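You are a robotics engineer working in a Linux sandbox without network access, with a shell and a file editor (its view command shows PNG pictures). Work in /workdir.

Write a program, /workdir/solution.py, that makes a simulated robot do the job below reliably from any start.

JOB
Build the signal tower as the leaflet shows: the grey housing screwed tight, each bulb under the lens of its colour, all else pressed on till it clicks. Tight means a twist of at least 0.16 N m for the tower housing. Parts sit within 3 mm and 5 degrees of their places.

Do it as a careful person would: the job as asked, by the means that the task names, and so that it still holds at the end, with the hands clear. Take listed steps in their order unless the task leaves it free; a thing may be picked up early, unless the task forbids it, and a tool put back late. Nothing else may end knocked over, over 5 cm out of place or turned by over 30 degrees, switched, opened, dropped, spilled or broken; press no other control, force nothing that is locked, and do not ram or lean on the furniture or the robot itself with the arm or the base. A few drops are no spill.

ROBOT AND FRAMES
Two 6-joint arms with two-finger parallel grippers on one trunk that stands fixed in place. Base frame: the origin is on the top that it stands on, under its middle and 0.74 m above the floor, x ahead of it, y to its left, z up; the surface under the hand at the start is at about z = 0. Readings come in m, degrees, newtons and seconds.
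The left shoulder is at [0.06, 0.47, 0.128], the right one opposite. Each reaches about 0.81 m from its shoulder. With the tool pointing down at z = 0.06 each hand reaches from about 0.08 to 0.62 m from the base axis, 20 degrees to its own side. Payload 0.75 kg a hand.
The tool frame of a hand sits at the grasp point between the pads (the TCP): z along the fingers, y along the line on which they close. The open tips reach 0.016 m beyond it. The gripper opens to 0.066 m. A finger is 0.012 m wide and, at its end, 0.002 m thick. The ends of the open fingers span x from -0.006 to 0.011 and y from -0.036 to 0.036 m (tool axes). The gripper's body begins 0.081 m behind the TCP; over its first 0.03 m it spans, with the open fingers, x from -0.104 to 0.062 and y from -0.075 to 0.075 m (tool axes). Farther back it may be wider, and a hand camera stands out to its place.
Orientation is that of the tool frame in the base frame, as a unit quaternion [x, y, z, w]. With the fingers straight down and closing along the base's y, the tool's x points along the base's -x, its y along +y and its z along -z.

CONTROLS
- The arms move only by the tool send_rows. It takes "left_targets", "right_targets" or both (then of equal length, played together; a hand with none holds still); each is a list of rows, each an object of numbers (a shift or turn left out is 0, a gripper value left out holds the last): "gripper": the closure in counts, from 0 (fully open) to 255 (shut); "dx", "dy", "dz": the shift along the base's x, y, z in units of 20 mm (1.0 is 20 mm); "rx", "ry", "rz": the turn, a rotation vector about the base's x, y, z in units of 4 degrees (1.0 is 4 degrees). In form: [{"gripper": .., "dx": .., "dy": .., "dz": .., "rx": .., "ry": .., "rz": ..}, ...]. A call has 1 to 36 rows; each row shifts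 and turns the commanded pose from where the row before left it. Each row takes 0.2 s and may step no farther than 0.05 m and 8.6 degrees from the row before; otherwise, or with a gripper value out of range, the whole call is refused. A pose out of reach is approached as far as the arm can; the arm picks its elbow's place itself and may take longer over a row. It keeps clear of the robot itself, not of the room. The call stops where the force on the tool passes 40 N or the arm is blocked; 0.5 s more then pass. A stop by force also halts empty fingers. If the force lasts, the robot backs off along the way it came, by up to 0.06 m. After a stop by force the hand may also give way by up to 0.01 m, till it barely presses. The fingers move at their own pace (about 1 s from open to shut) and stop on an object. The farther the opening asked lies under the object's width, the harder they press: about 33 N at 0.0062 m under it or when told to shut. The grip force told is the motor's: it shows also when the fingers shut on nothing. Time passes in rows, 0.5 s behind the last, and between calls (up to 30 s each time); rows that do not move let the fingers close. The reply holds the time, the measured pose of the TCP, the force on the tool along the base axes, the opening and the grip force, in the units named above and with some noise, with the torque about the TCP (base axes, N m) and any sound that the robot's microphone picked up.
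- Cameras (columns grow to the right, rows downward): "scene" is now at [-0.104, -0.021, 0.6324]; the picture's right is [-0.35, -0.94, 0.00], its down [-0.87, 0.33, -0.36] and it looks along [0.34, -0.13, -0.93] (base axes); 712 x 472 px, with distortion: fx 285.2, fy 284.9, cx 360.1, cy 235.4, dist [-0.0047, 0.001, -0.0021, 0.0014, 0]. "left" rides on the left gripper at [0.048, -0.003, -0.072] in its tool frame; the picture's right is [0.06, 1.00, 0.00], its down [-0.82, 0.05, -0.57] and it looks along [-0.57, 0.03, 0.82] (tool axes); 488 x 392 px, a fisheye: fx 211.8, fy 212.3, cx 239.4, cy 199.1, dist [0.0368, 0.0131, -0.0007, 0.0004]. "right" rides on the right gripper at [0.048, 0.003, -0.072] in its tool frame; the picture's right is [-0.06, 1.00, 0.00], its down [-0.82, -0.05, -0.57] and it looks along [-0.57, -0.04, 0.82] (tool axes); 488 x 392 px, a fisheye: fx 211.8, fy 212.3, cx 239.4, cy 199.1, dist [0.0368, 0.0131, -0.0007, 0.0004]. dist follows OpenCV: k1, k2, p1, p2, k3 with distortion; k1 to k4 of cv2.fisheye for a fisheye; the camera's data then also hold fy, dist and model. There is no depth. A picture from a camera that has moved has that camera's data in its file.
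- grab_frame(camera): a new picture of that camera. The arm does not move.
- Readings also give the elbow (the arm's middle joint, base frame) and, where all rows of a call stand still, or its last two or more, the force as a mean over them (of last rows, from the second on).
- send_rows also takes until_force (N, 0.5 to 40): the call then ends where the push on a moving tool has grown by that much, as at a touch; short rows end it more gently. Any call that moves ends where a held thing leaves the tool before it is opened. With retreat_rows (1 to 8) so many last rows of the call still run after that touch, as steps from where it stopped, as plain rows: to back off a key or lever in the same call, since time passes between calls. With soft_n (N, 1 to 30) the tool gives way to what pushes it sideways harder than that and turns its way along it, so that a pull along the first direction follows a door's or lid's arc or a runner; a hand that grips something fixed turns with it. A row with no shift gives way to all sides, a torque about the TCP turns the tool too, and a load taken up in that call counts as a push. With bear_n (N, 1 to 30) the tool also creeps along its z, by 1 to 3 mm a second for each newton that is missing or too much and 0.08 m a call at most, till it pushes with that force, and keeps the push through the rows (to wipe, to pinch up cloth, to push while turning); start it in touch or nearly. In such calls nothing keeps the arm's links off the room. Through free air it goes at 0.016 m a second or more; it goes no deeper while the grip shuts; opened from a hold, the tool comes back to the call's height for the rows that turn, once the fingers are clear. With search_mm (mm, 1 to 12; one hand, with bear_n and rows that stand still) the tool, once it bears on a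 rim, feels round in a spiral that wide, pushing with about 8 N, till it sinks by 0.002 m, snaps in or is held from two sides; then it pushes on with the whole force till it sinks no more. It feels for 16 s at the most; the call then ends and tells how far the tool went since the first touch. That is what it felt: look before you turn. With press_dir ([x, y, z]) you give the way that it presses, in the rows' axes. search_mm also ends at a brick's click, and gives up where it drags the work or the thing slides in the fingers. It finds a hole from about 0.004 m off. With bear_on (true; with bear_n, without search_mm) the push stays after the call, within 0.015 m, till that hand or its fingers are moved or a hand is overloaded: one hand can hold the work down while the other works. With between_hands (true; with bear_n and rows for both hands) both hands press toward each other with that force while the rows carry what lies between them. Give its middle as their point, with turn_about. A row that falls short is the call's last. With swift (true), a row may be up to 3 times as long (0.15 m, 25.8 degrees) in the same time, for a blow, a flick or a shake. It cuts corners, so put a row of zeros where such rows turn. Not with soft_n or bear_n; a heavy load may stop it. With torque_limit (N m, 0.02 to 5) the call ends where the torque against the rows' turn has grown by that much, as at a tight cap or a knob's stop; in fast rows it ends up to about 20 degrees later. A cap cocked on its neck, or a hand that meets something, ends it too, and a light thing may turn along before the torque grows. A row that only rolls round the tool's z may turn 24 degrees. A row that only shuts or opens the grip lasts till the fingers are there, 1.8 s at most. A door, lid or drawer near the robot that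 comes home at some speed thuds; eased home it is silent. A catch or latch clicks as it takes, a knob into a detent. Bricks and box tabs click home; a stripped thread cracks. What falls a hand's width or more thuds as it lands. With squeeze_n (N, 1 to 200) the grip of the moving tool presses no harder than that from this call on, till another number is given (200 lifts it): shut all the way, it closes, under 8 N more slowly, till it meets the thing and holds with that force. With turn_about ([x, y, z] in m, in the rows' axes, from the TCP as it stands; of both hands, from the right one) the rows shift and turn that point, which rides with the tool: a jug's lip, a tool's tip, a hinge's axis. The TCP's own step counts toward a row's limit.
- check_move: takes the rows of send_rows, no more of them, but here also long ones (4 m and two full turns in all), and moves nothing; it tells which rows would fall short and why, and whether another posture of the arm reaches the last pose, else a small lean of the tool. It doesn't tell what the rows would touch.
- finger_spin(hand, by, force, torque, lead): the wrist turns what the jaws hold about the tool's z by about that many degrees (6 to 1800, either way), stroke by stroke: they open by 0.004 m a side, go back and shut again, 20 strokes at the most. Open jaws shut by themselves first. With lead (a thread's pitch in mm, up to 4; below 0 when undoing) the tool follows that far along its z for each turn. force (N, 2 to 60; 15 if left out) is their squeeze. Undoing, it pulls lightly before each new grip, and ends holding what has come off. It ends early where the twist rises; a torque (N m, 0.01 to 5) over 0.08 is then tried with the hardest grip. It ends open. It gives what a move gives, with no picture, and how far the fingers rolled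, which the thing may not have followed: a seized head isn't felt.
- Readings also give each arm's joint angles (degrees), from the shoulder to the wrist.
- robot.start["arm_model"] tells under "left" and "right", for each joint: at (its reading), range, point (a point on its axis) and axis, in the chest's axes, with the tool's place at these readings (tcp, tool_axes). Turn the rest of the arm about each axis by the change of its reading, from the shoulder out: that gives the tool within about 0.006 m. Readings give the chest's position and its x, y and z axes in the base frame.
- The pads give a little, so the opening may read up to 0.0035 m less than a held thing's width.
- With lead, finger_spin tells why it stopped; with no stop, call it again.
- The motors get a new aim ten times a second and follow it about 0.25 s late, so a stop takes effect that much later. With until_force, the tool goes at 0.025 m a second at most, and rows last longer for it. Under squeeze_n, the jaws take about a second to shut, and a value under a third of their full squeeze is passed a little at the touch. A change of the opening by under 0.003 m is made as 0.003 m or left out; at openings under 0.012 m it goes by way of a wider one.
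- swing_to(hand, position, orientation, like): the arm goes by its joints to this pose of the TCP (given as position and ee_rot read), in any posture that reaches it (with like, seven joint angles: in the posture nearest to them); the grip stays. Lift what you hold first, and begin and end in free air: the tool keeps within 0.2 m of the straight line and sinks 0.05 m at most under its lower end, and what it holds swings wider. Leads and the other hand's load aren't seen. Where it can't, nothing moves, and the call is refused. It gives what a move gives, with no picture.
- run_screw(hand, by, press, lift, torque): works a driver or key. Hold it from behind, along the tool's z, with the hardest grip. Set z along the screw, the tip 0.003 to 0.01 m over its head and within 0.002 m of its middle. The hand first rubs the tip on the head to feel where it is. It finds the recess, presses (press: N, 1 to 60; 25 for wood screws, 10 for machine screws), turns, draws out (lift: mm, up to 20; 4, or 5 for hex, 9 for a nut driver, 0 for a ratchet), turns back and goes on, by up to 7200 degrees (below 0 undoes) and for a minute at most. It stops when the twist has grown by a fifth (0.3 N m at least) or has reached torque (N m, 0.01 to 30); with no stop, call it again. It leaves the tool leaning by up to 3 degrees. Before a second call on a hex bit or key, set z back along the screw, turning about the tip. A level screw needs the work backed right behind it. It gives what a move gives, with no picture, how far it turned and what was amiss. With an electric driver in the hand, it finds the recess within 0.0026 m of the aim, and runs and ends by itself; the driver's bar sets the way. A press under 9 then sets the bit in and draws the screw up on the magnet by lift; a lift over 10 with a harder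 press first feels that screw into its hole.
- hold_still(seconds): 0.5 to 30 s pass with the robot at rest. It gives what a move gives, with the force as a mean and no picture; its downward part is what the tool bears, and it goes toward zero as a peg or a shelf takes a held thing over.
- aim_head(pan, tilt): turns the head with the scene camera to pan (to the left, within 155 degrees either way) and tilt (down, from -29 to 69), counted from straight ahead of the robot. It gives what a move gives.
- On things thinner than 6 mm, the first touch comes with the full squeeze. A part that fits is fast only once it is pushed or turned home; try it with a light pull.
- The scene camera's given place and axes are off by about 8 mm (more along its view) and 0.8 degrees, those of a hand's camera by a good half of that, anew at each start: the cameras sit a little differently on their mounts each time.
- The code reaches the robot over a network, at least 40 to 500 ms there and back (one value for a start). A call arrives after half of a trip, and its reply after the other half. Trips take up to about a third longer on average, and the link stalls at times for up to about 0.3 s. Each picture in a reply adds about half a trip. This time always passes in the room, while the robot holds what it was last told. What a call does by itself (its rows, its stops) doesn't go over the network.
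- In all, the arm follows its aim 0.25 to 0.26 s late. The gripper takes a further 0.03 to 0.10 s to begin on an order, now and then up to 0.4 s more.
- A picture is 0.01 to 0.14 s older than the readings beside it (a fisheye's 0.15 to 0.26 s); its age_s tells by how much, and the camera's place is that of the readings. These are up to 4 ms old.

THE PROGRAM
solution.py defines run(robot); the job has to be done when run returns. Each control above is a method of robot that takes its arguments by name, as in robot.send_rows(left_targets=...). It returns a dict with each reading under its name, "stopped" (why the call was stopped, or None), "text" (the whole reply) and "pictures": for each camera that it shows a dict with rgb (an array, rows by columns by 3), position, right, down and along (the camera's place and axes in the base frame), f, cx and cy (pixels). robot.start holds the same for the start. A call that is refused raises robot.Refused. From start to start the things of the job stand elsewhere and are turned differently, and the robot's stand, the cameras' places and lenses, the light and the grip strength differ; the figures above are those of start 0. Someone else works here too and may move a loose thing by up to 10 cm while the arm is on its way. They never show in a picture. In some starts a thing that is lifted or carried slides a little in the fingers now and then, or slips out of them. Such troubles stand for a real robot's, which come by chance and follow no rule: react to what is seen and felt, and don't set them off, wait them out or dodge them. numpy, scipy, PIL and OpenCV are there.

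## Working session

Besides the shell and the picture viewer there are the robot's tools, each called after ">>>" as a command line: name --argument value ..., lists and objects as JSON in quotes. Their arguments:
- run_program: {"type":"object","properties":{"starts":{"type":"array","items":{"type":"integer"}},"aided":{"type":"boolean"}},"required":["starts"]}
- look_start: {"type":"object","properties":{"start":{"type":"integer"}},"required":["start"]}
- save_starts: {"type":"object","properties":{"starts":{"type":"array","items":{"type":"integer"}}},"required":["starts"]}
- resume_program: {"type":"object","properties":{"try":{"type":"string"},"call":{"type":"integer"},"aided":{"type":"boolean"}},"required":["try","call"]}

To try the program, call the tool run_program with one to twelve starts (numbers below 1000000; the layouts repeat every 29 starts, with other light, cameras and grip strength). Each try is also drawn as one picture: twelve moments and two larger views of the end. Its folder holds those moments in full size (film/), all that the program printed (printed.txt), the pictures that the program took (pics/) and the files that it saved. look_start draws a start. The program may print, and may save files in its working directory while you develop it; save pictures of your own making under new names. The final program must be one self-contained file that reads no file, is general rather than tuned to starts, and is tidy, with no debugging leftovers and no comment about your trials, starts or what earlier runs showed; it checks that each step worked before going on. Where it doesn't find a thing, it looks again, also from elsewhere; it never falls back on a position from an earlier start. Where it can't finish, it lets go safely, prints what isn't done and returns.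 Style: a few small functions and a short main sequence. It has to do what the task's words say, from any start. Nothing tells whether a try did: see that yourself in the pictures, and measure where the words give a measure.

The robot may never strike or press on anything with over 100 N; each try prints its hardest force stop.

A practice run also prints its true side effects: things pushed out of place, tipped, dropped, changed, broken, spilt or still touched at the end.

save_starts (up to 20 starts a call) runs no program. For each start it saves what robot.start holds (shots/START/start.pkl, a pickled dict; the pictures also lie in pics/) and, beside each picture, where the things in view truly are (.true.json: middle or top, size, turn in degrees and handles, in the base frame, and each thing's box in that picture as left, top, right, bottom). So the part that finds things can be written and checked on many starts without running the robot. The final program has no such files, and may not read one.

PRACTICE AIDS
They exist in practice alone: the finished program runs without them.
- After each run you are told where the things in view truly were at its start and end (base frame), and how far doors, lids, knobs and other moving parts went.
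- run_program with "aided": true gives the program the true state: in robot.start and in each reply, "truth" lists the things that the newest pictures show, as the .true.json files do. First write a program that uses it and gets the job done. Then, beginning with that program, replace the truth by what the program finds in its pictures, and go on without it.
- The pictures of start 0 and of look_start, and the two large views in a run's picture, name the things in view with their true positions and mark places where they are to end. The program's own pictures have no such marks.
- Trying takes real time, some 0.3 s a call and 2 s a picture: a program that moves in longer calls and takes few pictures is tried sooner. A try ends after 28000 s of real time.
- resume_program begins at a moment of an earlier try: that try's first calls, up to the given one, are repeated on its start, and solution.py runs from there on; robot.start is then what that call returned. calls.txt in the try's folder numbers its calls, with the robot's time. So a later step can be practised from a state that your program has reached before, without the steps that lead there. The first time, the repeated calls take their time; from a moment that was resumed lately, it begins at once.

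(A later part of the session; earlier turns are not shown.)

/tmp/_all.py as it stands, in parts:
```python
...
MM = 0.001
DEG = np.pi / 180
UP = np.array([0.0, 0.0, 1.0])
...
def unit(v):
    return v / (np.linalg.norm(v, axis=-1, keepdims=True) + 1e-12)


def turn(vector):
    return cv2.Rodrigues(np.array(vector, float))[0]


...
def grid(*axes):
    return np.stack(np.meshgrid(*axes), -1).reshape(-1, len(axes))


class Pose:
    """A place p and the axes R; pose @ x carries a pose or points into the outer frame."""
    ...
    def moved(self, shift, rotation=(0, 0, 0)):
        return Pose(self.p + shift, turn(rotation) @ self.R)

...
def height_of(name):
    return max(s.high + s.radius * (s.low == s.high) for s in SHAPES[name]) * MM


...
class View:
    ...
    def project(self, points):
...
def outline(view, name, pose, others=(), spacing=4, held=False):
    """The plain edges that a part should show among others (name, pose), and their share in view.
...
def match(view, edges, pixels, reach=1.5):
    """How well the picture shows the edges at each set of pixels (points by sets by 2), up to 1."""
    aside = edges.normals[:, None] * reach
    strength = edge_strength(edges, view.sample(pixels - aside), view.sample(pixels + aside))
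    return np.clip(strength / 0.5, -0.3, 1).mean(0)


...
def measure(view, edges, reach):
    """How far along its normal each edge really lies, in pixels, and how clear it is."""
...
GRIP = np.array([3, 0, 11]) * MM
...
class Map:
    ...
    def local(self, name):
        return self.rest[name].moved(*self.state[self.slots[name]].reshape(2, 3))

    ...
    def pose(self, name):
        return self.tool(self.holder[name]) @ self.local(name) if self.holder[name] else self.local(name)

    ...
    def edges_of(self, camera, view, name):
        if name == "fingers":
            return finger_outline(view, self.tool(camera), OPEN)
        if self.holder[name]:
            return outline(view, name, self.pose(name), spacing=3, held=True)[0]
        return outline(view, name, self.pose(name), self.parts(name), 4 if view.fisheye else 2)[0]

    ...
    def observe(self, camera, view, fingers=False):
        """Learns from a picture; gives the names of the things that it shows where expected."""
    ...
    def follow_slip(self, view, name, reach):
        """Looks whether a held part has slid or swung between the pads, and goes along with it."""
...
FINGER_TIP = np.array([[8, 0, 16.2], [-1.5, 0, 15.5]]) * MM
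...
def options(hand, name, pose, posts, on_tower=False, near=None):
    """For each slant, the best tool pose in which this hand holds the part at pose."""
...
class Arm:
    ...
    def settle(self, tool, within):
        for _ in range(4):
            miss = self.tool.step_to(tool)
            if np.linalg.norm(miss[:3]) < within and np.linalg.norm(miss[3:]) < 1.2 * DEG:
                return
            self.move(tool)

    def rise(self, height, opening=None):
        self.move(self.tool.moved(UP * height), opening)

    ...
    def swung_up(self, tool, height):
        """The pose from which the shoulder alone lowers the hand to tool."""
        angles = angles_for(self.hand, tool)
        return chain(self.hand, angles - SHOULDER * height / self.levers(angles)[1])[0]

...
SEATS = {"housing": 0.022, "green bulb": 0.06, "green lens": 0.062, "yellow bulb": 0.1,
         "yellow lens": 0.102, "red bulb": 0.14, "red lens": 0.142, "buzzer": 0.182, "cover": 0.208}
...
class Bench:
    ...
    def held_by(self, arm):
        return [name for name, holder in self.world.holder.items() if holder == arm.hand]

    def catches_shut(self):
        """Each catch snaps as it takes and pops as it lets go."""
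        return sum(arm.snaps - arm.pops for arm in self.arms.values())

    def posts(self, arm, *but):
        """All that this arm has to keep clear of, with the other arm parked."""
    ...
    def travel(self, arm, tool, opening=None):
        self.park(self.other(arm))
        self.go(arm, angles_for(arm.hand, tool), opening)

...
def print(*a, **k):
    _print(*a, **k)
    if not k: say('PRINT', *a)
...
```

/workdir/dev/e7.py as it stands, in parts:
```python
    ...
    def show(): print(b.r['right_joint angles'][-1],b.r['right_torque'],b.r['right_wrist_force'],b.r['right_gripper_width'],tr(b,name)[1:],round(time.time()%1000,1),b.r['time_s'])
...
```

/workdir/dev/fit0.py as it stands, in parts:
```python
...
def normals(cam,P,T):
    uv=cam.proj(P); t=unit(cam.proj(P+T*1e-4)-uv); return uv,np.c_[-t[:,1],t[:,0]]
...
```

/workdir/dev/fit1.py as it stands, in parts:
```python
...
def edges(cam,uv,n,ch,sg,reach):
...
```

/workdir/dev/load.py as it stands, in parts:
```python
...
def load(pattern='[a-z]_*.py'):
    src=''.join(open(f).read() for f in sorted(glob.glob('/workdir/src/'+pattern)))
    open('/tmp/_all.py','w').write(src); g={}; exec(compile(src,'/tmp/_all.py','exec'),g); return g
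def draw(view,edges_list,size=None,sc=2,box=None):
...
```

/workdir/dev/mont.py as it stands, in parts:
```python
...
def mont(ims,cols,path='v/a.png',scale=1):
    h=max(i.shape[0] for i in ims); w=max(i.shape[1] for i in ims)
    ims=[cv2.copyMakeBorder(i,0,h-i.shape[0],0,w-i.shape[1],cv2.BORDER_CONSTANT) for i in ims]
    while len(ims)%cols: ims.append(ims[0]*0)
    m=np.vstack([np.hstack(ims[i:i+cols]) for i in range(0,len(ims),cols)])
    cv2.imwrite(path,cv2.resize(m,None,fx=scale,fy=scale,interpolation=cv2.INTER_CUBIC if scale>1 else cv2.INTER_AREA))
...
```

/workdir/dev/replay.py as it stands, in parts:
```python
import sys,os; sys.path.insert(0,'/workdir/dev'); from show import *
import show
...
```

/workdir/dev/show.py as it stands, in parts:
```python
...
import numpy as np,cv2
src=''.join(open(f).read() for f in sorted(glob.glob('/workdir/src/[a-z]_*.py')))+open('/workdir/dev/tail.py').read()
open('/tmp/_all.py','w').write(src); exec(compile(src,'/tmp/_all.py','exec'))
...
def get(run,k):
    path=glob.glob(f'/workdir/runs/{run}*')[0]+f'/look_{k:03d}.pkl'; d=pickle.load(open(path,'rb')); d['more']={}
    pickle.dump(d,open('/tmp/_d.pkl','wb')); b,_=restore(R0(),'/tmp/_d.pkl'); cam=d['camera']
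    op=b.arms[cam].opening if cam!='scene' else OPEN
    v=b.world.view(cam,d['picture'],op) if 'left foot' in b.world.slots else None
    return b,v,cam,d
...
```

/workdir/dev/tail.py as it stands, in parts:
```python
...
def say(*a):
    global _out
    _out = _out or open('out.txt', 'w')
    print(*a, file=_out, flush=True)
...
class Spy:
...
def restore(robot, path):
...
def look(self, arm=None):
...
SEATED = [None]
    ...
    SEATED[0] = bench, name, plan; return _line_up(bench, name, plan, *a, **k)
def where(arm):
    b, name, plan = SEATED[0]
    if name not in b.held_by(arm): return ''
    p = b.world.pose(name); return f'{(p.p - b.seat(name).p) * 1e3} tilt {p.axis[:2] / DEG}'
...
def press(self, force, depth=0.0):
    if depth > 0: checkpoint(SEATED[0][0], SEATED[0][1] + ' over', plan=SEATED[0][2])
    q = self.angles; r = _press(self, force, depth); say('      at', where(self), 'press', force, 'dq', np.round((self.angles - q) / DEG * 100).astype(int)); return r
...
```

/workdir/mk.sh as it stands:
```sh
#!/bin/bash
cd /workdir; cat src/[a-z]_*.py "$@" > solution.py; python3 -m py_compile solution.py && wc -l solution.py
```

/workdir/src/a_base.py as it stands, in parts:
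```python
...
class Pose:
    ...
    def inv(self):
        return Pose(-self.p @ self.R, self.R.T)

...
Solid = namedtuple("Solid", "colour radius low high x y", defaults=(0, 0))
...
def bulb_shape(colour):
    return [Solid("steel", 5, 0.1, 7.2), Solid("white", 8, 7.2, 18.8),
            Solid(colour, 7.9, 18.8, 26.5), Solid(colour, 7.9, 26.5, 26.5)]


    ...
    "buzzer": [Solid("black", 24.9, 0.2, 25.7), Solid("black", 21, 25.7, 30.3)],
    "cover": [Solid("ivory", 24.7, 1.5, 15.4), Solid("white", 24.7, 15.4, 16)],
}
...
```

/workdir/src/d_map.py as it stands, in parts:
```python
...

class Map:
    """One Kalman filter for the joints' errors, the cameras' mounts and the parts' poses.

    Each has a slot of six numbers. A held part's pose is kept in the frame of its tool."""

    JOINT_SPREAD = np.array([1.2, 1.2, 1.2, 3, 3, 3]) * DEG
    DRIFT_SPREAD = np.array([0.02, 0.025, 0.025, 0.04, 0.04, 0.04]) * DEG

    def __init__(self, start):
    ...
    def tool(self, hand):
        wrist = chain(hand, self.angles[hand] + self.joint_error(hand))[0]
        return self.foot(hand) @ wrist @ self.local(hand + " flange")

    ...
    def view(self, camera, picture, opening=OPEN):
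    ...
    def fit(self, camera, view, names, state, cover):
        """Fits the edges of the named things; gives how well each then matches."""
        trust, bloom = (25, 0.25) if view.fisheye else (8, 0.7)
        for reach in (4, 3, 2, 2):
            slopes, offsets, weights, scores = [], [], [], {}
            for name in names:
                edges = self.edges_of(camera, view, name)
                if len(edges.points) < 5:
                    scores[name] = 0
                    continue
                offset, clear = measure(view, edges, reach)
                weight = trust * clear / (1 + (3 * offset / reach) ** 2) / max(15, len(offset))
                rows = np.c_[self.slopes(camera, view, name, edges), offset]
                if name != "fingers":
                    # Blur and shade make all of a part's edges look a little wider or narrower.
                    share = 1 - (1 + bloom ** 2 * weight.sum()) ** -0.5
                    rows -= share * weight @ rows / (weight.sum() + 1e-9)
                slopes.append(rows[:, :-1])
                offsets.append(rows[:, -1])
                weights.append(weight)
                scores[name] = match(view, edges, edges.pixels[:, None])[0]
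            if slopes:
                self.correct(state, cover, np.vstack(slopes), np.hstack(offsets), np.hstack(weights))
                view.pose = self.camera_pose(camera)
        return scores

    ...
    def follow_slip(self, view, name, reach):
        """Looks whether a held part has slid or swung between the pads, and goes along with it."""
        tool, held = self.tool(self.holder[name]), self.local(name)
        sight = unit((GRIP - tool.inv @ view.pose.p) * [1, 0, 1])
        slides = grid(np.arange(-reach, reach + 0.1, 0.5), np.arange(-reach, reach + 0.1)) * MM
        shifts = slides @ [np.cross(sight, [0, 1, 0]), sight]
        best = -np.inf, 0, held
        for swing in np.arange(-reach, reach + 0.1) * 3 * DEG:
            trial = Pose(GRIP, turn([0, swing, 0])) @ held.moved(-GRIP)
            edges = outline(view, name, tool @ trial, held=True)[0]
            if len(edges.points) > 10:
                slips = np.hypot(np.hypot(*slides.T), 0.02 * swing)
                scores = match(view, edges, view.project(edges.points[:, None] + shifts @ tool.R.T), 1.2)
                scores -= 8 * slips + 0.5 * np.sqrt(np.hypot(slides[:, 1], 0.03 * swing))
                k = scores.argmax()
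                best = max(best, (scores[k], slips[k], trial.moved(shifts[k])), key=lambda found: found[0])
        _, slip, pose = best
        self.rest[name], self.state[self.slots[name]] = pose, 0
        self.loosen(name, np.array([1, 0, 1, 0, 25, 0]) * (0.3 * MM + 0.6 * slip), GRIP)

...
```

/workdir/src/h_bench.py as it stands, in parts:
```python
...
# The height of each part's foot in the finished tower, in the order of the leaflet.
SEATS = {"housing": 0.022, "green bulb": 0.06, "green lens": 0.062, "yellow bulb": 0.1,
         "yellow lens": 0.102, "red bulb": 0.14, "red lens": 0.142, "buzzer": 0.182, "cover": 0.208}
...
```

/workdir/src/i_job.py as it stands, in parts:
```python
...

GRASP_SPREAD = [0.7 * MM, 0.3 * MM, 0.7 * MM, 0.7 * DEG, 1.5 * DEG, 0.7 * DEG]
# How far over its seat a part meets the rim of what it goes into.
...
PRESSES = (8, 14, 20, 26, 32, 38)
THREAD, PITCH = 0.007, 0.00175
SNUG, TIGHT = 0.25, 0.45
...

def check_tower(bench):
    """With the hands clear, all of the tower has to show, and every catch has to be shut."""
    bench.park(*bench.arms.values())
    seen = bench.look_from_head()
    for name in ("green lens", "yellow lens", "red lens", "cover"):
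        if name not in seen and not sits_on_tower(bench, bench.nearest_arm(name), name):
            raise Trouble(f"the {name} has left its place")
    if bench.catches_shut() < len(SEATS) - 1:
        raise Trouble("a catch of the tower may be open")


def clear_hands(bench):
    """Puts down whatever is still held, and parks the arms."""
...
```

View /workdir/v/a.png

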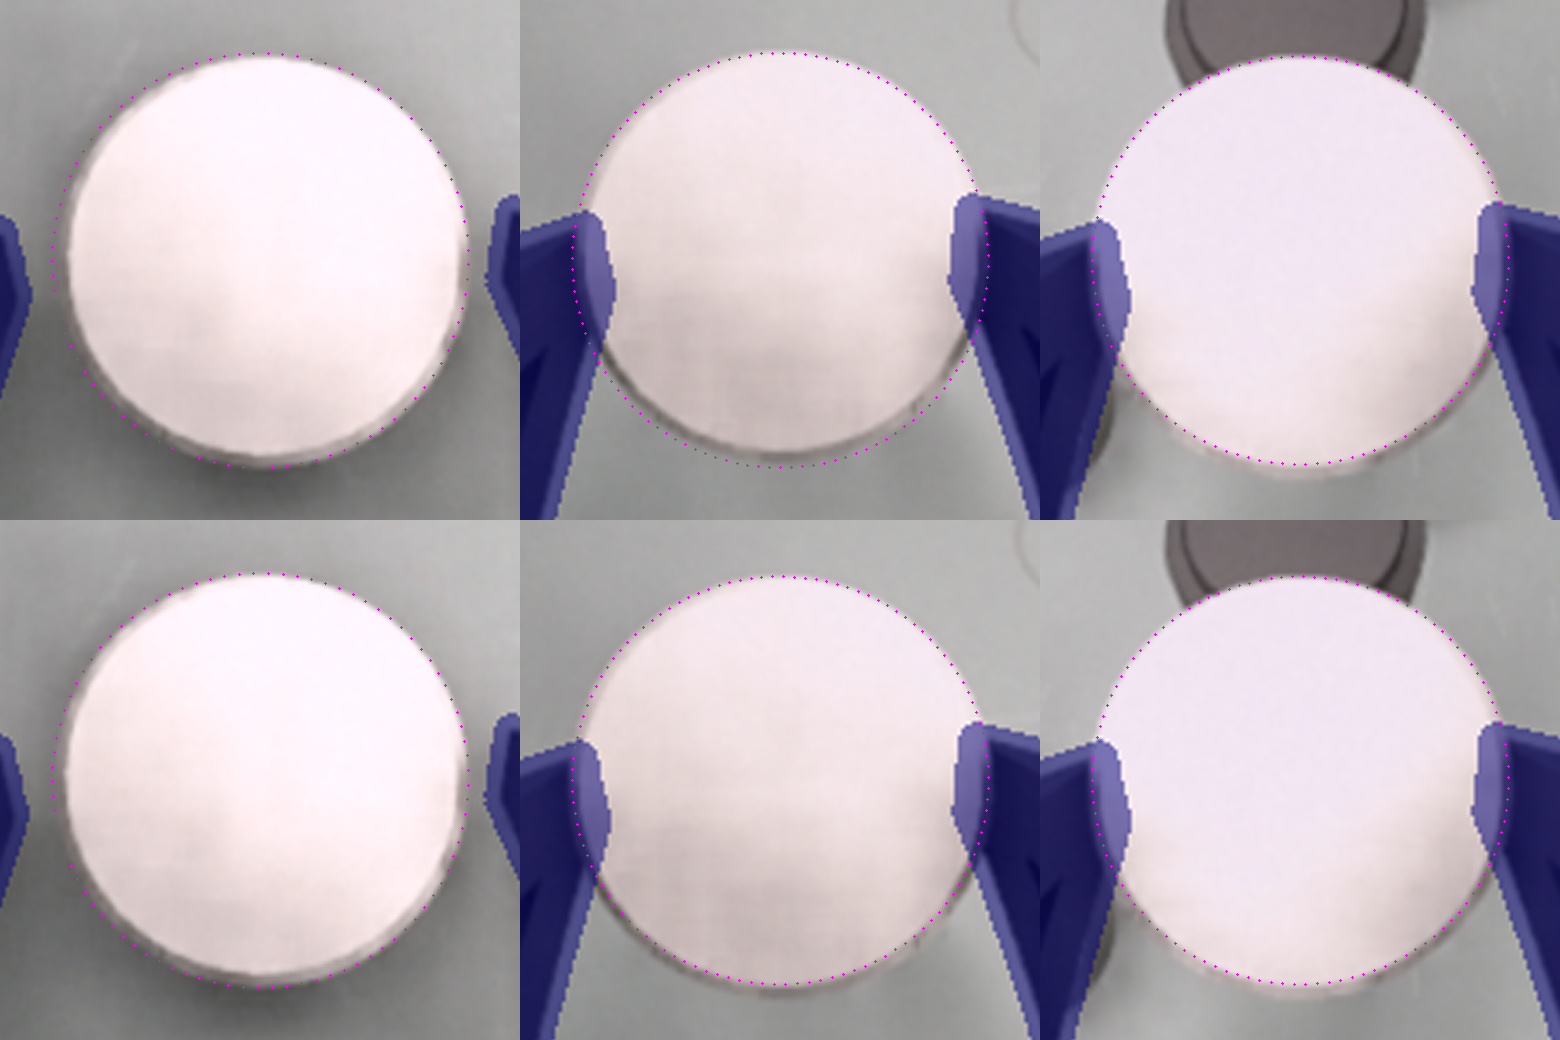

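```bash
cd /workdir; python3 - <<'E'
def sub(p,a,b):
    s=open(p).read(); assert s.count(a)==1,(p,a,s.count(a)); open(p,'w').write(s.replace(a,b))
A='src/a_base.py'
sub(A,'[Solid("ivory", 24.7, 1.5, 15.4), Solid("white", 24.7, 15.4, 16)]','[Solid("ivory", 24.9, 1, 15), Solid("white", 23.9, 15.1, 16)]')
sub(A,'''    return [Solid("steel", 5, 0.1, 7.2), Solid("white", 8, 7.2, 18.8),''','''    return [Solid("steel", 5, 0.1, 7), Solid("table", 7.95, 7, 7.2), Solid("white", 8, 7.2, 18.8),''')
E
cat > /tmp/t.py <<'E'
import sys; sys.path.insert(0,'/workdir/dev'); from show import *
import re
ims=[]
for run in ('016','024_start31','020','021'):
  for f in sorted(glob.glob(f'runs/{run}*/look_*.pkl')):
    d=pickle.load(open(f,'rb')); k=int(f[-7:-4])
    if d['camera']=='scene' or 'left foot' not in d['world']['slots']: continue
    if d['world']['holder'].get('cover') or (run[:3]=='024' and k in(321,323,328,350)):
        b,v,cam,d=get(run,k); w=b.world
        if w.holder['cover']:
            h=w.local('cover'); w.follow_slip(v,'cover',8)
        s=w.observe(cam,v); g=w.local('cover'); print(run,k,{n:round(float(x),2) for n,x in s.items()},*([h.p*1e3,h.axis,g.p*1e3,g.axis] if w.holder['cover'] else []))
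        ims.append(draw(v,[w.edges_of(cam,v,'cover')],size=380))
for k in (70,72,76):
    b,v,cam,d=get('024_start44',k); w=b.world; print(k,{n:round(float(x),2) for n,x in w.observe(cam,v).items()}); ims.append(draw(v,[w.edges_of(cam,v,'green bulb')],size=380))
mont(ims,5)
E
python3 /tmp/t.py
```

```text
016 297 {'cover': 0.88, 'base': 0.98} [ 0.86  0.   20.44] [ 0.26 -0.   -0.97] [-0.45  0.01 20.1 ] [ 0.31  0.   -0.95]
016 300 {'cover': 0.64, 'buzzer': 0.98, 'base': 0.97} [ 0.42  0.1  20.47] [ 0.25 -0.   -0.97] [ 0.18  0.09 20.53] [ 0.26 -0.   -0.96]
016 303 {'cover': 0.9, 'base': 0.97} [ 0.42  0.07 20.55] [ 0.25 -0.   -0.97] [ 0.99  0.05 19.76] [ 0.3  -0.   -0.96]
024_start31 321 {'cover': 1.0}
024_start31 323 {'cover': 1.0}
024_start31 328 {'cover': 1.0}
024_start31 331 {} [-1.69  0.   20.29] [ 0.5  -0.   -0.87] [-4.77  0.   25.43] [ 0.54 -0.   -0.84]Traceback (most recent call last):
  File "/tmp/t.py", line 13, in <module>
    ims.append(draw(v,[w.edges_of(cam,v,'cover')],size=380))
               ~~~~^^^^^^^^^^^^^^^^^^^^^^^^^^^^^^^^^^^^^^^^
  File "/workdir/dev/load.py", line 10, in draw
    uv=np.vstack([e.pixels for e in edges_list]); c=(uv.max(0)+uv.min(0))/2; sc=size/((uv.max(0)-uv.min(0)).max()*1.25)
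                                                     ~~~~~~^^^
    return umr_maximum(a, axis, None, out, keepdims, initial, where)
ValueError: zero-size array to reduction operation maximum which has no identity
```

View /workdir/v/a.png

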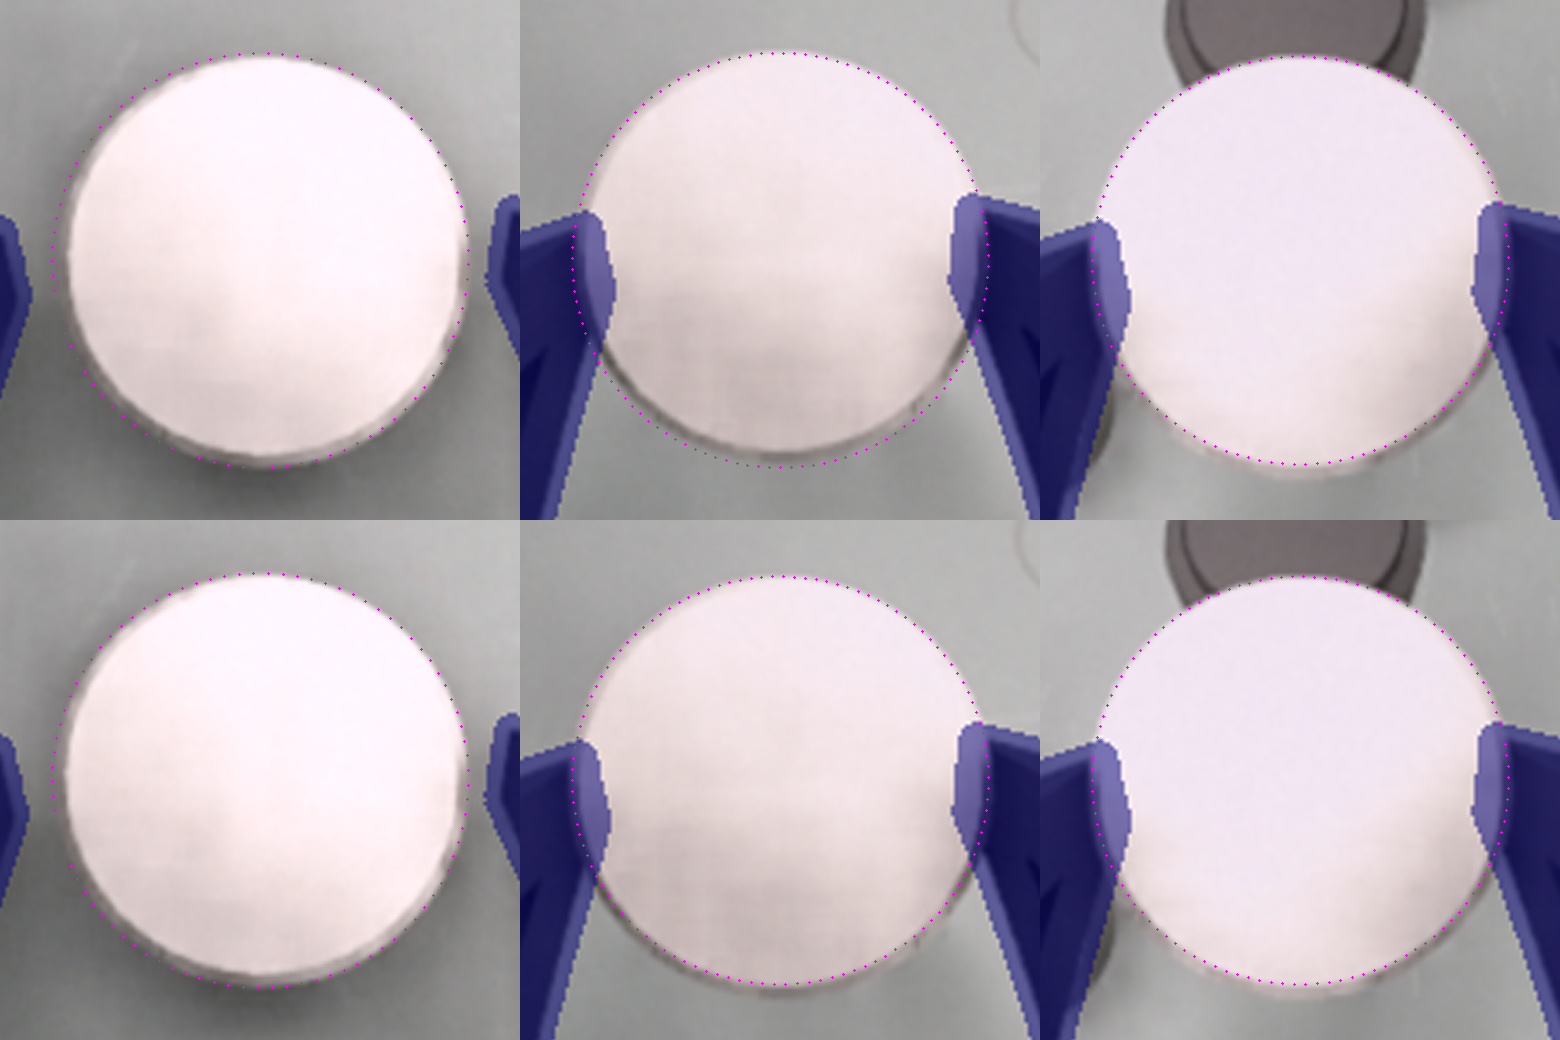

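```bash
cd /workdir; sed -i 's/\[Solid("ivory", 24.9, 1, 15), Solid("white", 23.9, 15.1, 16)\]/[Solid("ivory", 24.9, 1, 12), Solid("white", 23.9, 15.4, 16)]/' src/a_base.py
python3 - <<'E'
s=open('/tmp/t.py').read()
s=s.replace("        ims.append(draw(v,[w.edges_of(cam,v,'cover')],size=380))","""        e=w.edges_of(cam,v,'cover'); top=(w.pose('cover').inv@e.points)[:,2]>0.015; o,c=measure(v,e,2); px=np.linalg.norm(e.points[0]-v.pose.p)/212*1e3
        print('    top off mm %.2f (n %d) body %.2f (n %d)'%(np.median(o[top])*px,top.sum(),np.median(o[~top])*px if (~top).any() else 0,(~top).sum())); ims.append(draw(v,[e],size=380))""")
open('/tmp/t.py','w').write(s)
E
python3 /tmp/t.py
```

```text
016 297 {'cover': 0.83, 'base': 0.98} [ 0.86  0.   20.44] [ 0.26 -0.   -0.97] [-2.84 -0.02 17.71] [ 0.67  0.   -0.75]
    top off mm -0.02 (n 63) body 0.04 (n 4)
016 300 {'cover': 0.87, 'buzzer': 0.98, 'base': 1.0} [ 0.42  0.1  20.47] [ 0.25 -0.   -0.97] [ 1.24  0.06 18.43] [ 0.31 -0.   -0.95]
    top off mm -0.04 (n 65) body 0.00 (n 0)
016 303 {'cover': 0.81, 'base': 0.98} [ 0.42  0.07 20.55] [ 0.25 -0.   -0.97] [ 2.5   0.06 17.87] [ 0.23 -0.   -0.97]
    top off mm -0.01 (n 82) body 0.01 (n 58)
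024_start31 321 {'cover': 1.0}
    top off mm 0.41 (n 48) body 0.00 (n 0)
024_start31 323 {'cover': 1.0}
    top off mm -0.09 (n 67) body 0.00 (n 0)
024_start31 328 {'cover': 1.0}
    top off mm -0.26 (n 86) body 0.00 (n 0)
024_start31 331 {'cover': 0.97} [-1.69  0.   20.29] [ 0.5  -0.   -0.87] [-0.8   0.1  21.24] [ 0.5  -0.   -0.87]
    top off mm -0.05 (n 114) body 0.00 (n 0)
024_start31 334 {'cover': 0.97, 'buzzer': 0.97} [-2.34  0.12 22.51] [ 0.59 -0.   -0.81] [-1.31  0.11 20.53] [ 0.6 -0.  -0.8]
    top off mm -0.04 (n 77) body 0.00 (n 0)
024_start31 338 {'cover': 0.95} [-2.31  0.1  22.4 ] [ 0.59 -0.   -0.81] [-1.3   0.09 19.91] [ 0.62 -0.   -0.79]
    top off mm -0.01 (n 83) body -0.12 (n 13)
024_start31 350 {'cover': 1.0}
    top off mm 0.19 (n 54) body 0.00 (n 0)
021 310 {'cover': 0.9, 'buzzer': 0.97, 'base': 1.0} [ 0.42  0.06 20.59] [ 0.25 -0.   -0.97] [-2.41  0.   16.38] [ 0.65 -0.   -0.76]
    top off mm -0.03 (n 66) body 0.00 (n 0)
70 {'green bulb': 0.97, 'housing': 0.86, 'yellow bulb': 0.97, 'red bulb': 0.99, 'base': 0.82}
72 {'green bulb': 0.97, 'red bulb': 0.97, 'yellow bulb': 0.92, 'base': 0.8}
76 {'green bulb': 0.78}
```

View /workdir/v/a.png

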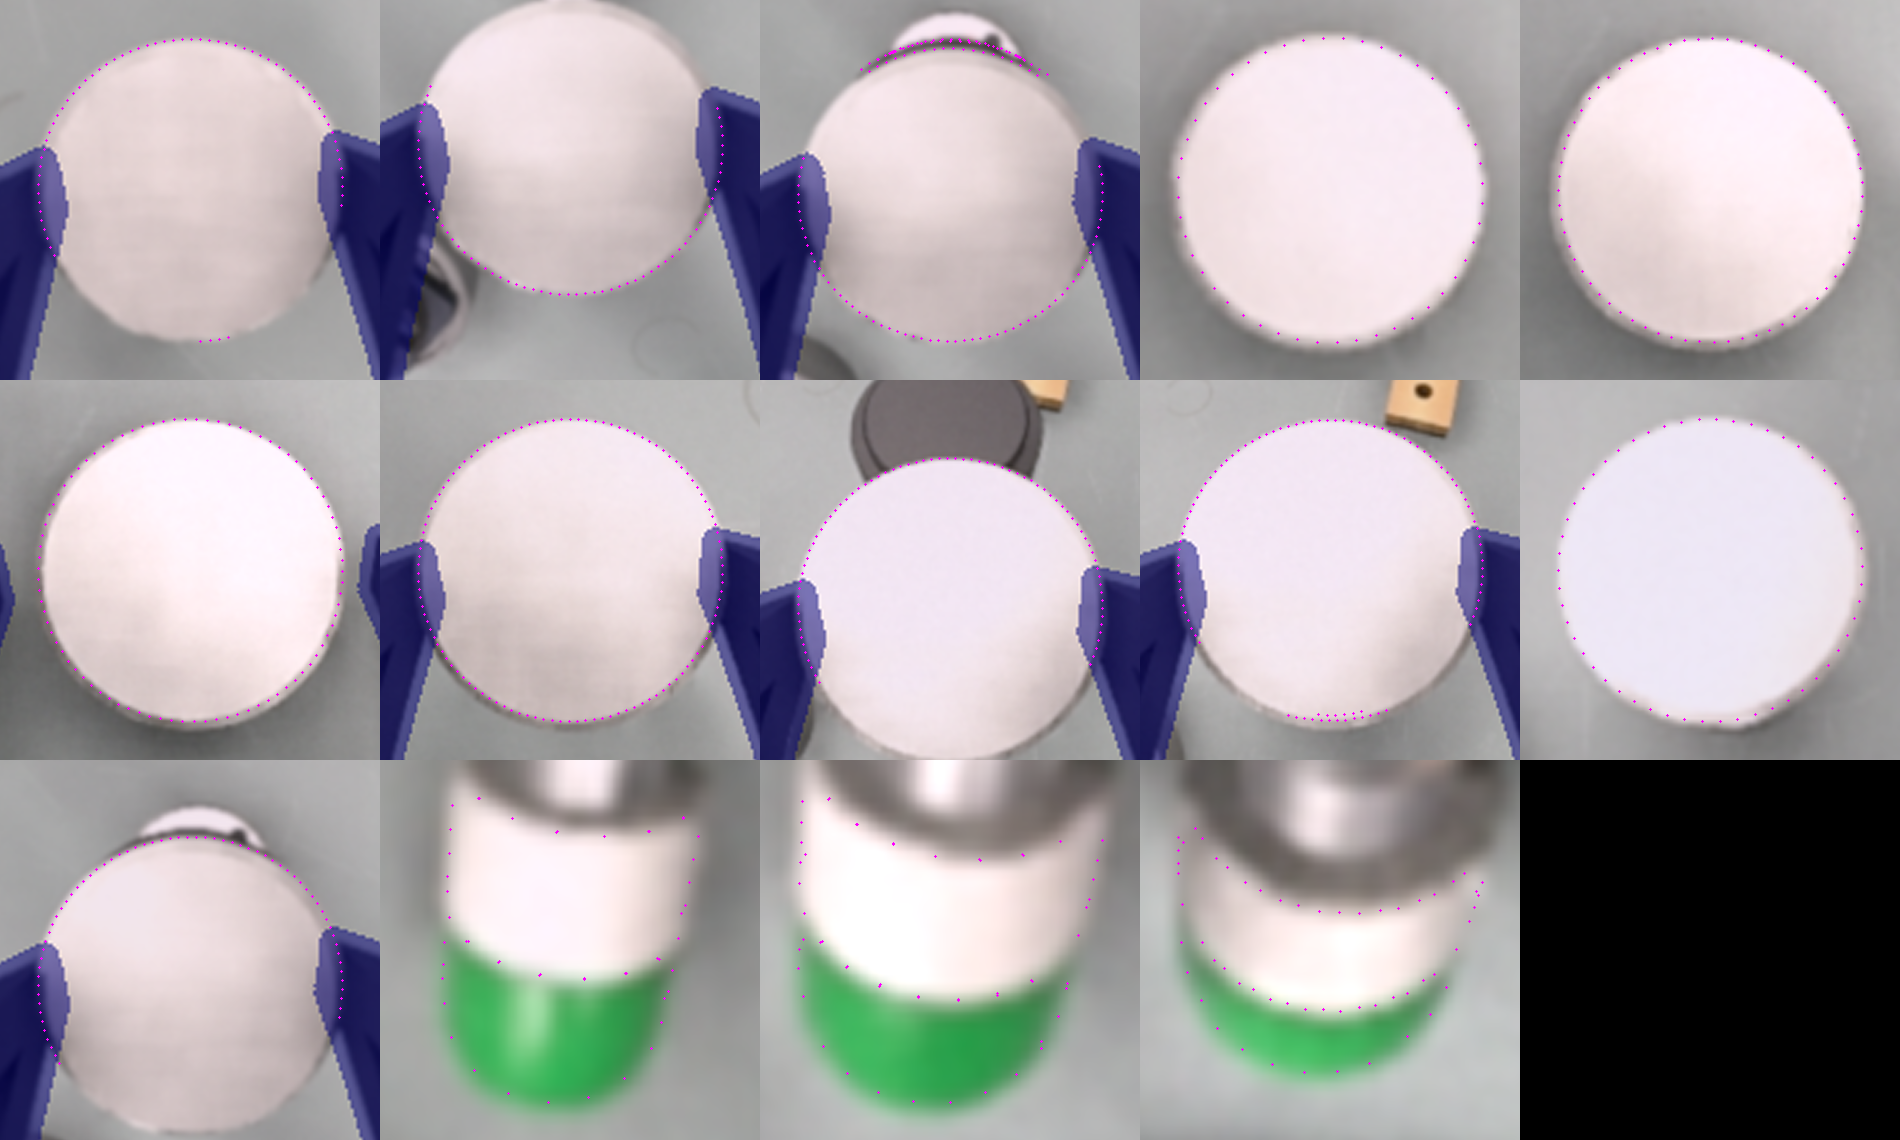

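```bash
cd /workdir; python3 - <<'E'
def sub(p,a,b):
    s=open(p).read(); assert s.count(a)==1,(p,a,s.count(a)); open(p,'w').write(s.replace(a,b))
sub('src/a_base.py','[Solid("ivory", 24.9, 1, 12), Solid("white", 23.9, 15.4, 16)]','[Solid("ivory", 24.5, 1.5, 15.4), Solid("white", 24.5, 15.4, 16)]')
D='src/d_map.py'
sub(D,'''                scores = match(view, edges, view.project(edges.points[:, None] + shifts @ tool.R.T), 1.2)
''','''                pixels = view.project(edges.points[:, None] + shifts @ tool.R.T)
                scores = np.max([match(view, edges, pixels + wider * edges.normals[:, None], 1.2)
                                 for wider in np.array([-1.5, 0, 1.5]) * bloom_of(view, name)], 0)
''')
sub(D,'''        trust, bloom = (25, 0.25) if view.fisheye else (8, 0.7)
''','''        trust = 25 if view.fisheye else 8
''')
sub(D,'''                    # Blur and shade make all of a part's edges look a little wider or narrower.
                    share = 1 - (1 + bloom ** 2 * weight.sum()) ** -0.5
''','''                    share = 1 - (1 + bloom_of(view, name) ** 2 * weight.sum()) ** -0.5
''')
sub(D,'''class Map:''','''def bloom_of(view, name):
    """By how many pixels blur, shade and rounded rims may widen or narrow all edges of a part."""
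    return 0.8 if name == "cover" else 0.25 if view.fisheye else 0.7


class Map:''')
E
sed -i 's/; ims.append(draw(v,\[e\],size=380))//; s/^mont.*//' /tmp/t.py;  python3 /tmp/t.py | grep -v "top off"; python3 dev/replay.py 024_start31 | grep -v "N \[.*tilt 0.0/0 scale [-0-9.]* $" | cut -c1-130
```

```text
016 297 {'cover': 0.85, 'base': 0.98} [ 0.86  0.   20.44] [ 0.26 -0.   -0.97] [ 0.61  0.11 20.32] [ 0.26 -0.   -0.97]
016 300 {'cover': 0.81, 'buzzer': 0.98, 'base': 0.97} [ 0.42  0.1  20.47] [ 0.25 -0.   -0.97] [ 0.47  0.07 20.49] [ 0.26 -0.   -0.97]
016 303 {'cover': 0.71, 'buzzer': 0.94, 'base': 0.99} [ 0.42  0.07 20.55] [ 0.25 -0.   -0.97] [ 0.5   0.07 20.59] [ 0.26 -0.   -0.97]
024_start31 321 {'cover': 1.0}
024_start31 323 {'cover': 1.0}
024_start31 328 {'cover': 0.88}
024_start31 331 {'cover': 0.92} [-1.69  0.   20.29] [ 0.5  -0.   -0.87] [-1.94  0.15 20.72] [ 0.61  0.   -0.79]
024_start31 334 {'cover': 0.98, 'buzzer': 0.97} [-2.34  0.12 22.51] [ 0.59 -0.   -0.81] [-1.98  0.11 21.48] [ 0.59 -0.   -0.81]
024_start31 338 {'cover': 0.88} [-2.31  0.1  22.4 ] [ 0.59 -0.   -0.81] [-2.42  0.09 23.32] [ 0.57 -0.   -0.82]
024_start31 350 {'cover': 1.0}
021 310 {'cover': 0.72, 'buzzer': 0.93, 'base': 1.0} [ 0.42  0.06 20.59] [ 0.25 -0.   -0.97] [ 0.53  0.05 20.66] [ 0.25 -0.   -0.97]
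70 {'green bulb': 0.97, 'housing': 0.86, 'yellow bulb': 0.97, 'red bulb': 0.99, 'base': 0.82}
72 {'green bulb': 0.97, 'red bulb': 0.97, 'yellow bulb': 0.92, 'base': 0.8}
76 {'green bulb': 0.78}Traceback (most recent call last):
  File "/workdir/dev/replay.py", line 56, in <module>
    for run in sys.argv[1:]: replay(run)
                             ~~~~~~^^^^^
  File "/workdir/dev/replay.py", line 38, in replay
    if h==cam: s=w.follow_slip(v,n,8); slip=' held %s sl %.1f slip %.2f %.1f'%((w.local(n)@(UP*GRIP_HEIGHTS[kind_of(n)]))*1e3,np.arctan2(w.local(n).axis[0], -w.local(n).axis[2]) / DEG,s[0],(s[1] or 0)*1e3)
                                                                                                                                                                                        ~^^^
TypeError: 'NoneType' object is not subscriptable
```

```bash
cd /workdir; sed -i 's/s=w.follow_slip(v,n,8); slip/w.follow_slip(v,n,8); s=(0,0); slip/' dev/replay.py; cat > /tmp/t2.py <<'E'
import sys; sys.path.insert(0,'/workdir/dev'); from show import *
for run,k in (('024_start31',331),('016',297),('016',303)):
    b,view,cam,d=get(run,k); w=b.world; name='cover'; reach=8
    tool, held = w.tool(cam), w.local(name)
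    sight = unit((GRIP - tool.inv @ view.pose.p) * [1, 0, 1])
    slides = grid(np.arange(-reach, reach + 0.1, 0.5), np.arange(-reach, reach + 0.1)) * MM
    shifts = slides @ [np.cross(sight, [0, 1, 0]), sight]; z=np.abs(slides).sum(1).argmin()
    for swing in np.arange(-4, 5) * 3 * DEG:
        trial = Pose(GRIP, turn([0, swing, 0])) @ held.moved(-GRIP)
        edges = outline(view, name, tool @ trial, held=True)[0]
        pixels = view.project(edges.points[:, None] + shifts @ tool.R.T)
        S=np.array([match(view, edges, pixels + wider * edges.normals[:, None], 1.2) for wider in (-1.2,0,1.2)]); s=S.max(0); j=s.argmax()
        print(run,k,round(swing/DEG),len(edges.points),S[:,z],'best %.2f'%s[j],slides[j]*1e3)
E
python3 /tmp/t2.py
```

```text
024_start31 331 -12 88 [0.44 0.52 0.54] best 0.85 [-1.5  2. ]
024_start31 331 -9 88 [0.42 0.56 0.56] best 0.91 [-1.5  3. ]
024_start31 331 -6 88 [0.49 0.62 0.61] best 0.92 [-1.5  3. ]
024_start31 331 -3 88 [0.53 0.67 0.6 ] best 0.92 [-1.5  4. ]
024_start31 331 0 88 [0.57 0.72 0.56] best 0.89 [-1.5  5. ]
024_start31 331 3 88 [0.6  0.75 0.53] best 0.89 [-1.  1.]
024_start31 331 6 88 [0.6  0.76 0.52] best 0.90 [-1.  1.]
024_start31 331 9 88 [0.58 0.78 0.52] best 0.91 [-1.  4.]
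024_start31 331 12 88 [0.53 0.78 0.56] best 0.92 [-1.  4.]
016 297 -12 78 [0.76 0.63 0.38] best 0.78 [0.5 4. ]
016 297 -9 78 [0.76 0.66 0.39] best 0.78 [0.5 4. ]
016 297 -6 78 [0.75 0.7  0.43] best 0.79 [0.5 1. ]
016 297 -3 78 [0.72 0.76 0.5 ] best 0.78 [0. 3.]
016 297 0 78 [0.66 0.77 0.6 ] best 0.78 [0. 2.]
016 297 3 68 [0.56 0.7  0.66] best 0.73 [ 0.5 -1. ]
016 297 6 98 [0.58 0.58 0.53] best 0.67 [ 1. -3.]
016 297 9 110 [0.51 0.42 0.43] best 0.59 [ 1. -4.]
016 297 12 117 [0.42 0.34 0.34] best 0.54 [-1.5  0. ]
016 303 -12 77 [0.63 0.66 0.51] best 0.66 [ 0. -2.]
016 303 -9 77 [0.62 0.68 0.5 ] best 0.69 [ 0. -2.]
016 303 -6 77 [0.61 0.7  0.5 ] best 0.70 [0. 0.]
016 303 -3 77 [0.6  0.69 0.59] best 0.70 [ 0. -3.]
016 303 0 77 [0.53 0.69 0.65] best 0.70 [ 0. -3.]
016 303 3 73 [0.47 0.64 0.62] best 0.68 [ 0. -4.]
016 303 6 101 [0.54 0.55 0.62] best 0.73 [-0.5 -2. ]
016 303 9 109 [0.52 0.41 0.56] best 0.70 [-0.5 -2. ]
016 303 12 116 [0.46 0.4  0.48] best 0.63 [-1.5  0. ]
```

```bash
cd /workdir; python3 - <<'E'
def sub(p,a,b):
    s=open(p).read(); assert s.count(a)==1,(p,a,s.count(a)); open(p,'w').write(s.replace(a,b))
sub('src/d_map.py',"scores -= 8 * slips + 0.5 * np.sqrt(np.hypot(slides[:, 1], 0.03 * swing))","scores -= 8 * slips + 0.8 * np.sqrt(abs(slides[:, 1])) + 0.25 * np.sqrt(abs(swing))")
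E
python3 /tmp/t.py | grep -v "top off" | grep "\["; python3 dev/replay.py 024_start31 | grep -v "N \[.*tilt 0.0/0 scale [-0-9.]* $" | cut -c1-118
```

```text
016 297 {'cover': 0.85, 'base': 0.98} [ 0.86  0.   20.44] [ 0.26 -0.   -0.97] [ 0.61  0.11 20.32] [ 0.26 -0.   -0.97]
016 300 {'cover': 0.81, 'buzzer': 0.98, 'base': 0.97} [ 0.42  0.1  20.47] [ 0.25 -0.   -0.97] [ 0.47  0.07 20.49] [ 0.26 -0.   -0.97]
016 303 {'cover': 0.71, 'buzzer': 0.94, 'base': 0.99} [ 0.42  0.07 20.55] [ 0.25 -0.   -0.97] [ 0.5   0.07 20.59] [ 0.26 -0.   -0.97]
024_start31 331 {'cover': 0.76} [-1.69  0.   20.29] [ 0.5  -0.   -0.87] [-1.35  0.12 20.57] [ 0.5  -0.   -0.86]
024_start31 334 {'cover': 0.98, 'buzzer': 0.97} [-2.34  0.12 22.51] [ 0.59 -0.   -0.81] [-1.98  0.11 21.48] [ 0.59 -0.   -0.81]
024_start31 338 {'cover': 0.88} [-2.31  0.1  22.4 ] [ 0.59 -0.   -0.81] [-2.42  0.09 23.32] [ 0.57 -0.   -0.82]
021 310 {'cover': 0.72, 'buzzer': 0.93, 'base': 1.0} [ 0.42  0.06 20.59] [ 0.25 -0.   -0.97] [ 0.53  0.05 20.66] [ 0.25 -0.   -0.97]
32 l housing 0.85   [ 0.6 -0.2  1.8] tilt 0.5/1 scale 0.66  held [ 0.55 -0.   10.76] sl -0.2 slip 0.00 0.0
35 l housing 0.94 N [ 0.3 -0.4  1.4] tilt 0.2/1 scale 0.68  held [ 0.84  0.   10.38] sl -0.4 slip 0.00 0.0
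38 l housing 0.99 N [-0.  -0.   1.9] tilt 0.9/0 scale 0.67  held [ 0.58  0.04 10.71] sl -0.4 slip 0.00 0.0
74 l green bulb 0.88   [-0.4  0.5  0.2] tilt 89.7/90 scale 0.62  held [ 2.93 -0.   10.52] sl 90.0 slip 0.00 0.0
76 l green bulb 0.88   [-0.6  1.9  0. ] tilt 89.0/90 scale 0.62  held [ 3.13  0.01 10.38] sl 89.8 slip 0.00 0.0
78 l green bulb 0.89   [-0.8  2.   0.4] tilt 89.6/90 scale 0.62  held [ 3.18 -0.03 10.29] sl 89.4 slip 0.00 0.0
96 l green bulb 0.91   [-0.  -0.   0.4] tilt 90.5/90 scale 0.36  held [ 3.24 -0.   10.71] sl 58.1 slip 0.00 0.0
99 l green bulb 0.93 N [0.7 0.5 0.6] tilt 0.4/1 scale 0.33  held [ 3.5   0.03 10.29] sl 58.5 slip 0.00 0.0
102 l green bulb 0.92 N [1.  0.6 0.5] tilt 1.3/1 scale 0.35  held [3.79 0.05 9.97] sl 58.5 slip 0.00 0.0
125 l green lens 0.99   [0.7 0.1 0.7] tilt 0.1/0 scale 0.30  held [ 2.69 -0.   11.2 ] sl 0.1 slip 0.00 0.0
128 l green lens 0.99 N [0.  0.7 0.9] tilt 0.3/0 scale 0.32  held [ 3.11  0.04 10.71] sl 0.1 slip 0.00 0.0
131 l green lens 0.97 N [0.2 0.5 1.1] tilt 0.9/1 scale 0.30  held [ 3.2   0.05 10.61] sl 0.1 slip 0.00 0.0
154 l yellow bulb 0.82   [ 0.4 -0.3  0.2] tilt 89.3/90 scale 0.28  held [ 3.11 -0.   10.73] sl -57.9 slip 0.00 0.0
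157 l yellow bulb 0.87 N [0.3 0.3 1.1] tilt 0.3/1 scale 0.27  held [ 2.67  0.02 10.55] sl -57.2 slip 0.00 0.0
160 l yellow bulb 0.83 N [0.1 0.7 1. ] tilt 1.1/2 scale 0.27  held [ 2.7   0.03 10.54] sl -57.0 slip 0.00 0.0
181 l yellow lens 0.97   [ 0.9 -0.7  0.5] tilt 0.4/0 scale 0.21  held [ 2.98 -0.   11.13] sl -15.2 slip 0.00 0.0
184 l yellow lens 0.99 N [-0. -0.  1.] tilt 0.2/0 scale 0.20  held [ 3.04  0.08 10.97] sl -15.1 slip 0.00 0.0
187 l yellow lens 0.98 N [0.7 1.  1.6] tilt 1.0/1 scale 0.19  held [ 3.08  0.06 10.95] sl -15.1 slip 0.00 0.0
209 l red bulb 0.92   [-0.1 -0.5  0.2] tilt 90.3/90 scale 0.18  held [ 2.69 -0.   10.74] sl 110.0 slip 0.00 0.0
211 l red bulb 0.88   [ 0.3 -0.1  0.1] tilt 90.1/90 scale 0.19  held [ 2.88  0.08 10.76] sl 110.0 slip 0.00 0.0
213 l red bulb 0.84   [ 1.1 -0.1 -0.9] tilt 89.6/90 scale 0.19  held [ 2.83  0.07 10.8 ] sl 109.8 slip 0.00 0.0
239 r red bulb 0.90   [ 0.1 -0.3 -0. ] tilt 89.4/90 scale 0.22  held [ 3.39  0.   10.3 ] sl -52.0 slip 0.00 0.0
242 r red bulb 0.91 N [ 0.6 -0.4  1. ] tilt 0.2/1 scale 0.22  held [ 3.31  0.01 10.4 ] sl -51.1 slip 0.00 0.0
245 r red bulb 0.87 N [-0.1 -0.8  0.6] tilt 0.9/0 scale 0.21  held [ 4.17  0.03 10.79] sl -51.0 slip 0.00 0.0
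264 l red lens 1.00   [ 0.2 -0.6  1. ] tilt 0.3/0 scale 0.12  held [ 2.86  0.   10.03] sl -14.8 slip 0.00 0.0
267 l red lens 1.00 N [0.1 0.2 1. ] tilt 0.4/0 scale 0.12  held [ 2.92  0.06 10.03] sl -14.6 slip 0.00 0.0
271 l red lens 0.99 N [-0.4  0.3  0.9] tilt 0.9/1 scale 0.12  held [ 2.9   0.07 10.04] sl -14.6 slip 0.00 0.0
301 l buzzer 0.94   [-1.  -0.6 -0.3] tilt 0.6/0 scale 0.07  held [ 3.35  0.   10.13] sl 15.2 slip 0.00 0.0
304 l buzzer 0.98 N [-0.4 -0.5  0.5] tilt 0.3/1 scale 0.07  held [3.03 0.05 9.78] sl 15.7 slip 0.00 0.0
307 l buzzer 0.97 N [ 0.3 -0.1 -0.5] tilt 1.2/1 scale 0.07  held [3.1  0.05 9.91] sl 15.9 slip 0.00 0.0
331 r cover 0.89   [ 1.1 -1.5 -1.3] tilt 1.5/0 scale 0.07  held [ 3.74  0.   12.92] sl 29.9 slip 0.00 0.0
334 r cover 0.92 N [-0.4  0.8 -1.7] tilt 3.0/6 scale 0.07  held [ 4.07  0.17 12.74] sl 30.9 slip 0.00 0.0
338 r cover 0.92 N [-0.7  0.9 -1.9] tilt 2.3/7 scale 0.07  held [ 3.85  0.14 13.25] sl 32.8 slip 0.00 0.0
024_start31 scale 0.07 rot -0.26 off -4.1 2.0
```

```bash
cd /workdir; python3 - <<'E'
def sub(p,a,b):
    s=open(p).read(); assert s.count(a)==1,(p,a,s.count(a)); open(p,'w').write(s.replace(a,b))
I='src/i_job.py'
sub(I,"0.7 * DEG, 1.5 * DEG, 0.7 * DEG]","0.7 * DEG, 0.8 * DEG, 0.7 * DEG]")
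sub(I,'''def check_tower(bench):
    """With the hands clear, all of the tower has to show, and every catch has to be shut."""
''','''def press_on_top(bench):
    """Bears down on the cover with shut fingertips, till every catch under it has snapped."""
    seat = bench.seat("cover")
    choices = [(option, arm) for arm in bench.arms.values()
               for option in options(arm.hand, "cover", seat, bench.posts(arm, *bench.tower), True).values()]
    option, arm = min(choices, key=lambda choice: choice[0].cost)
    tip = min(FINGER_TIP, key=lambda corner: option.tool.R[2] @ corner)
    top = seat.p + UP * (height_of("cover") + 0.0015)
    tool = Pose(top - option.tool.R @ tip, option.tool.R)
    bench.travel(arm, tool.moved(UP * 0.05), 0)
    bench.look(arm)
    arm.settle(arm.swung_up(tool, 0.008), 0.002)
    arm.press(0, (arm.tool @ tip)[2] - top[2])
    for force in PRESSES:
        if bench.catches_shut() >= CATCHES or arm.press(force):
            break
    arm.rise(0.05)


def check_tower(bench):
    """Every catch has to be shut, and with the hands clear all of the tower has to show."""
    for _ in range(3):
        if bench.catches_shut() < CATCHES:
            press_on_top(bench)
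''')
sub(I,"    if bench.catches_shut() < len(SEATS) - 1:","    if bench.catches_shut() < CATCHES:")
sub(I,"THREAD, PITCH =","CATCHES = len(SEATS) - 1\nTHREAD, PITCH =")
T='dev/tail.py'
sub(T,"def where(arm):\n","def where(arm):\n    if not SEATED[0] or SEATED[0][1] not in SEATED[0][0].held_by(arm): return str(arm.tool @ GRIP * 1e3)\n")
sub(T,"    if depth > 0: checkpoint","    if depth > 0 and SEATED[0]: checkpoint")
E
cat > dev/x6.py <<'E'

def run(robot):
    d = pickle.load(open('/workdir/runs/024_start31/look_352.pkl', 'rb')); d['more'] = {}; d['world'] = d['after']
    pickle.dump(d, open('tmp.pkl', 'wb')); b, _ = restore(Spy(robot), 'tmp.pkl')
    b.world.rest['cover'] = b.world.rest['cover']
    say('catches', b.catches_shut())
    try: check_tower(b); print('built')
    except Trouble as e: print('Stopped', e)
    say('catches', b.catches_shut())
    if b.catches_shut() >= CATCHES:
        for k in range(3):
            b.arms['left'].pops += 1; press_on_top(b); b.arms['left'].pops -= 1; say('catches', b.catches_shut())
    clear_hands(b)
E
./mk.sh dev/tail.py dev/x6.py; tail -3 runs/024_start31/calls.txt
```

```text
1914 solution.py
350 560.0 s grab_frame
351 565.7 s send_rows
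352 565.8 s grab_frame
```

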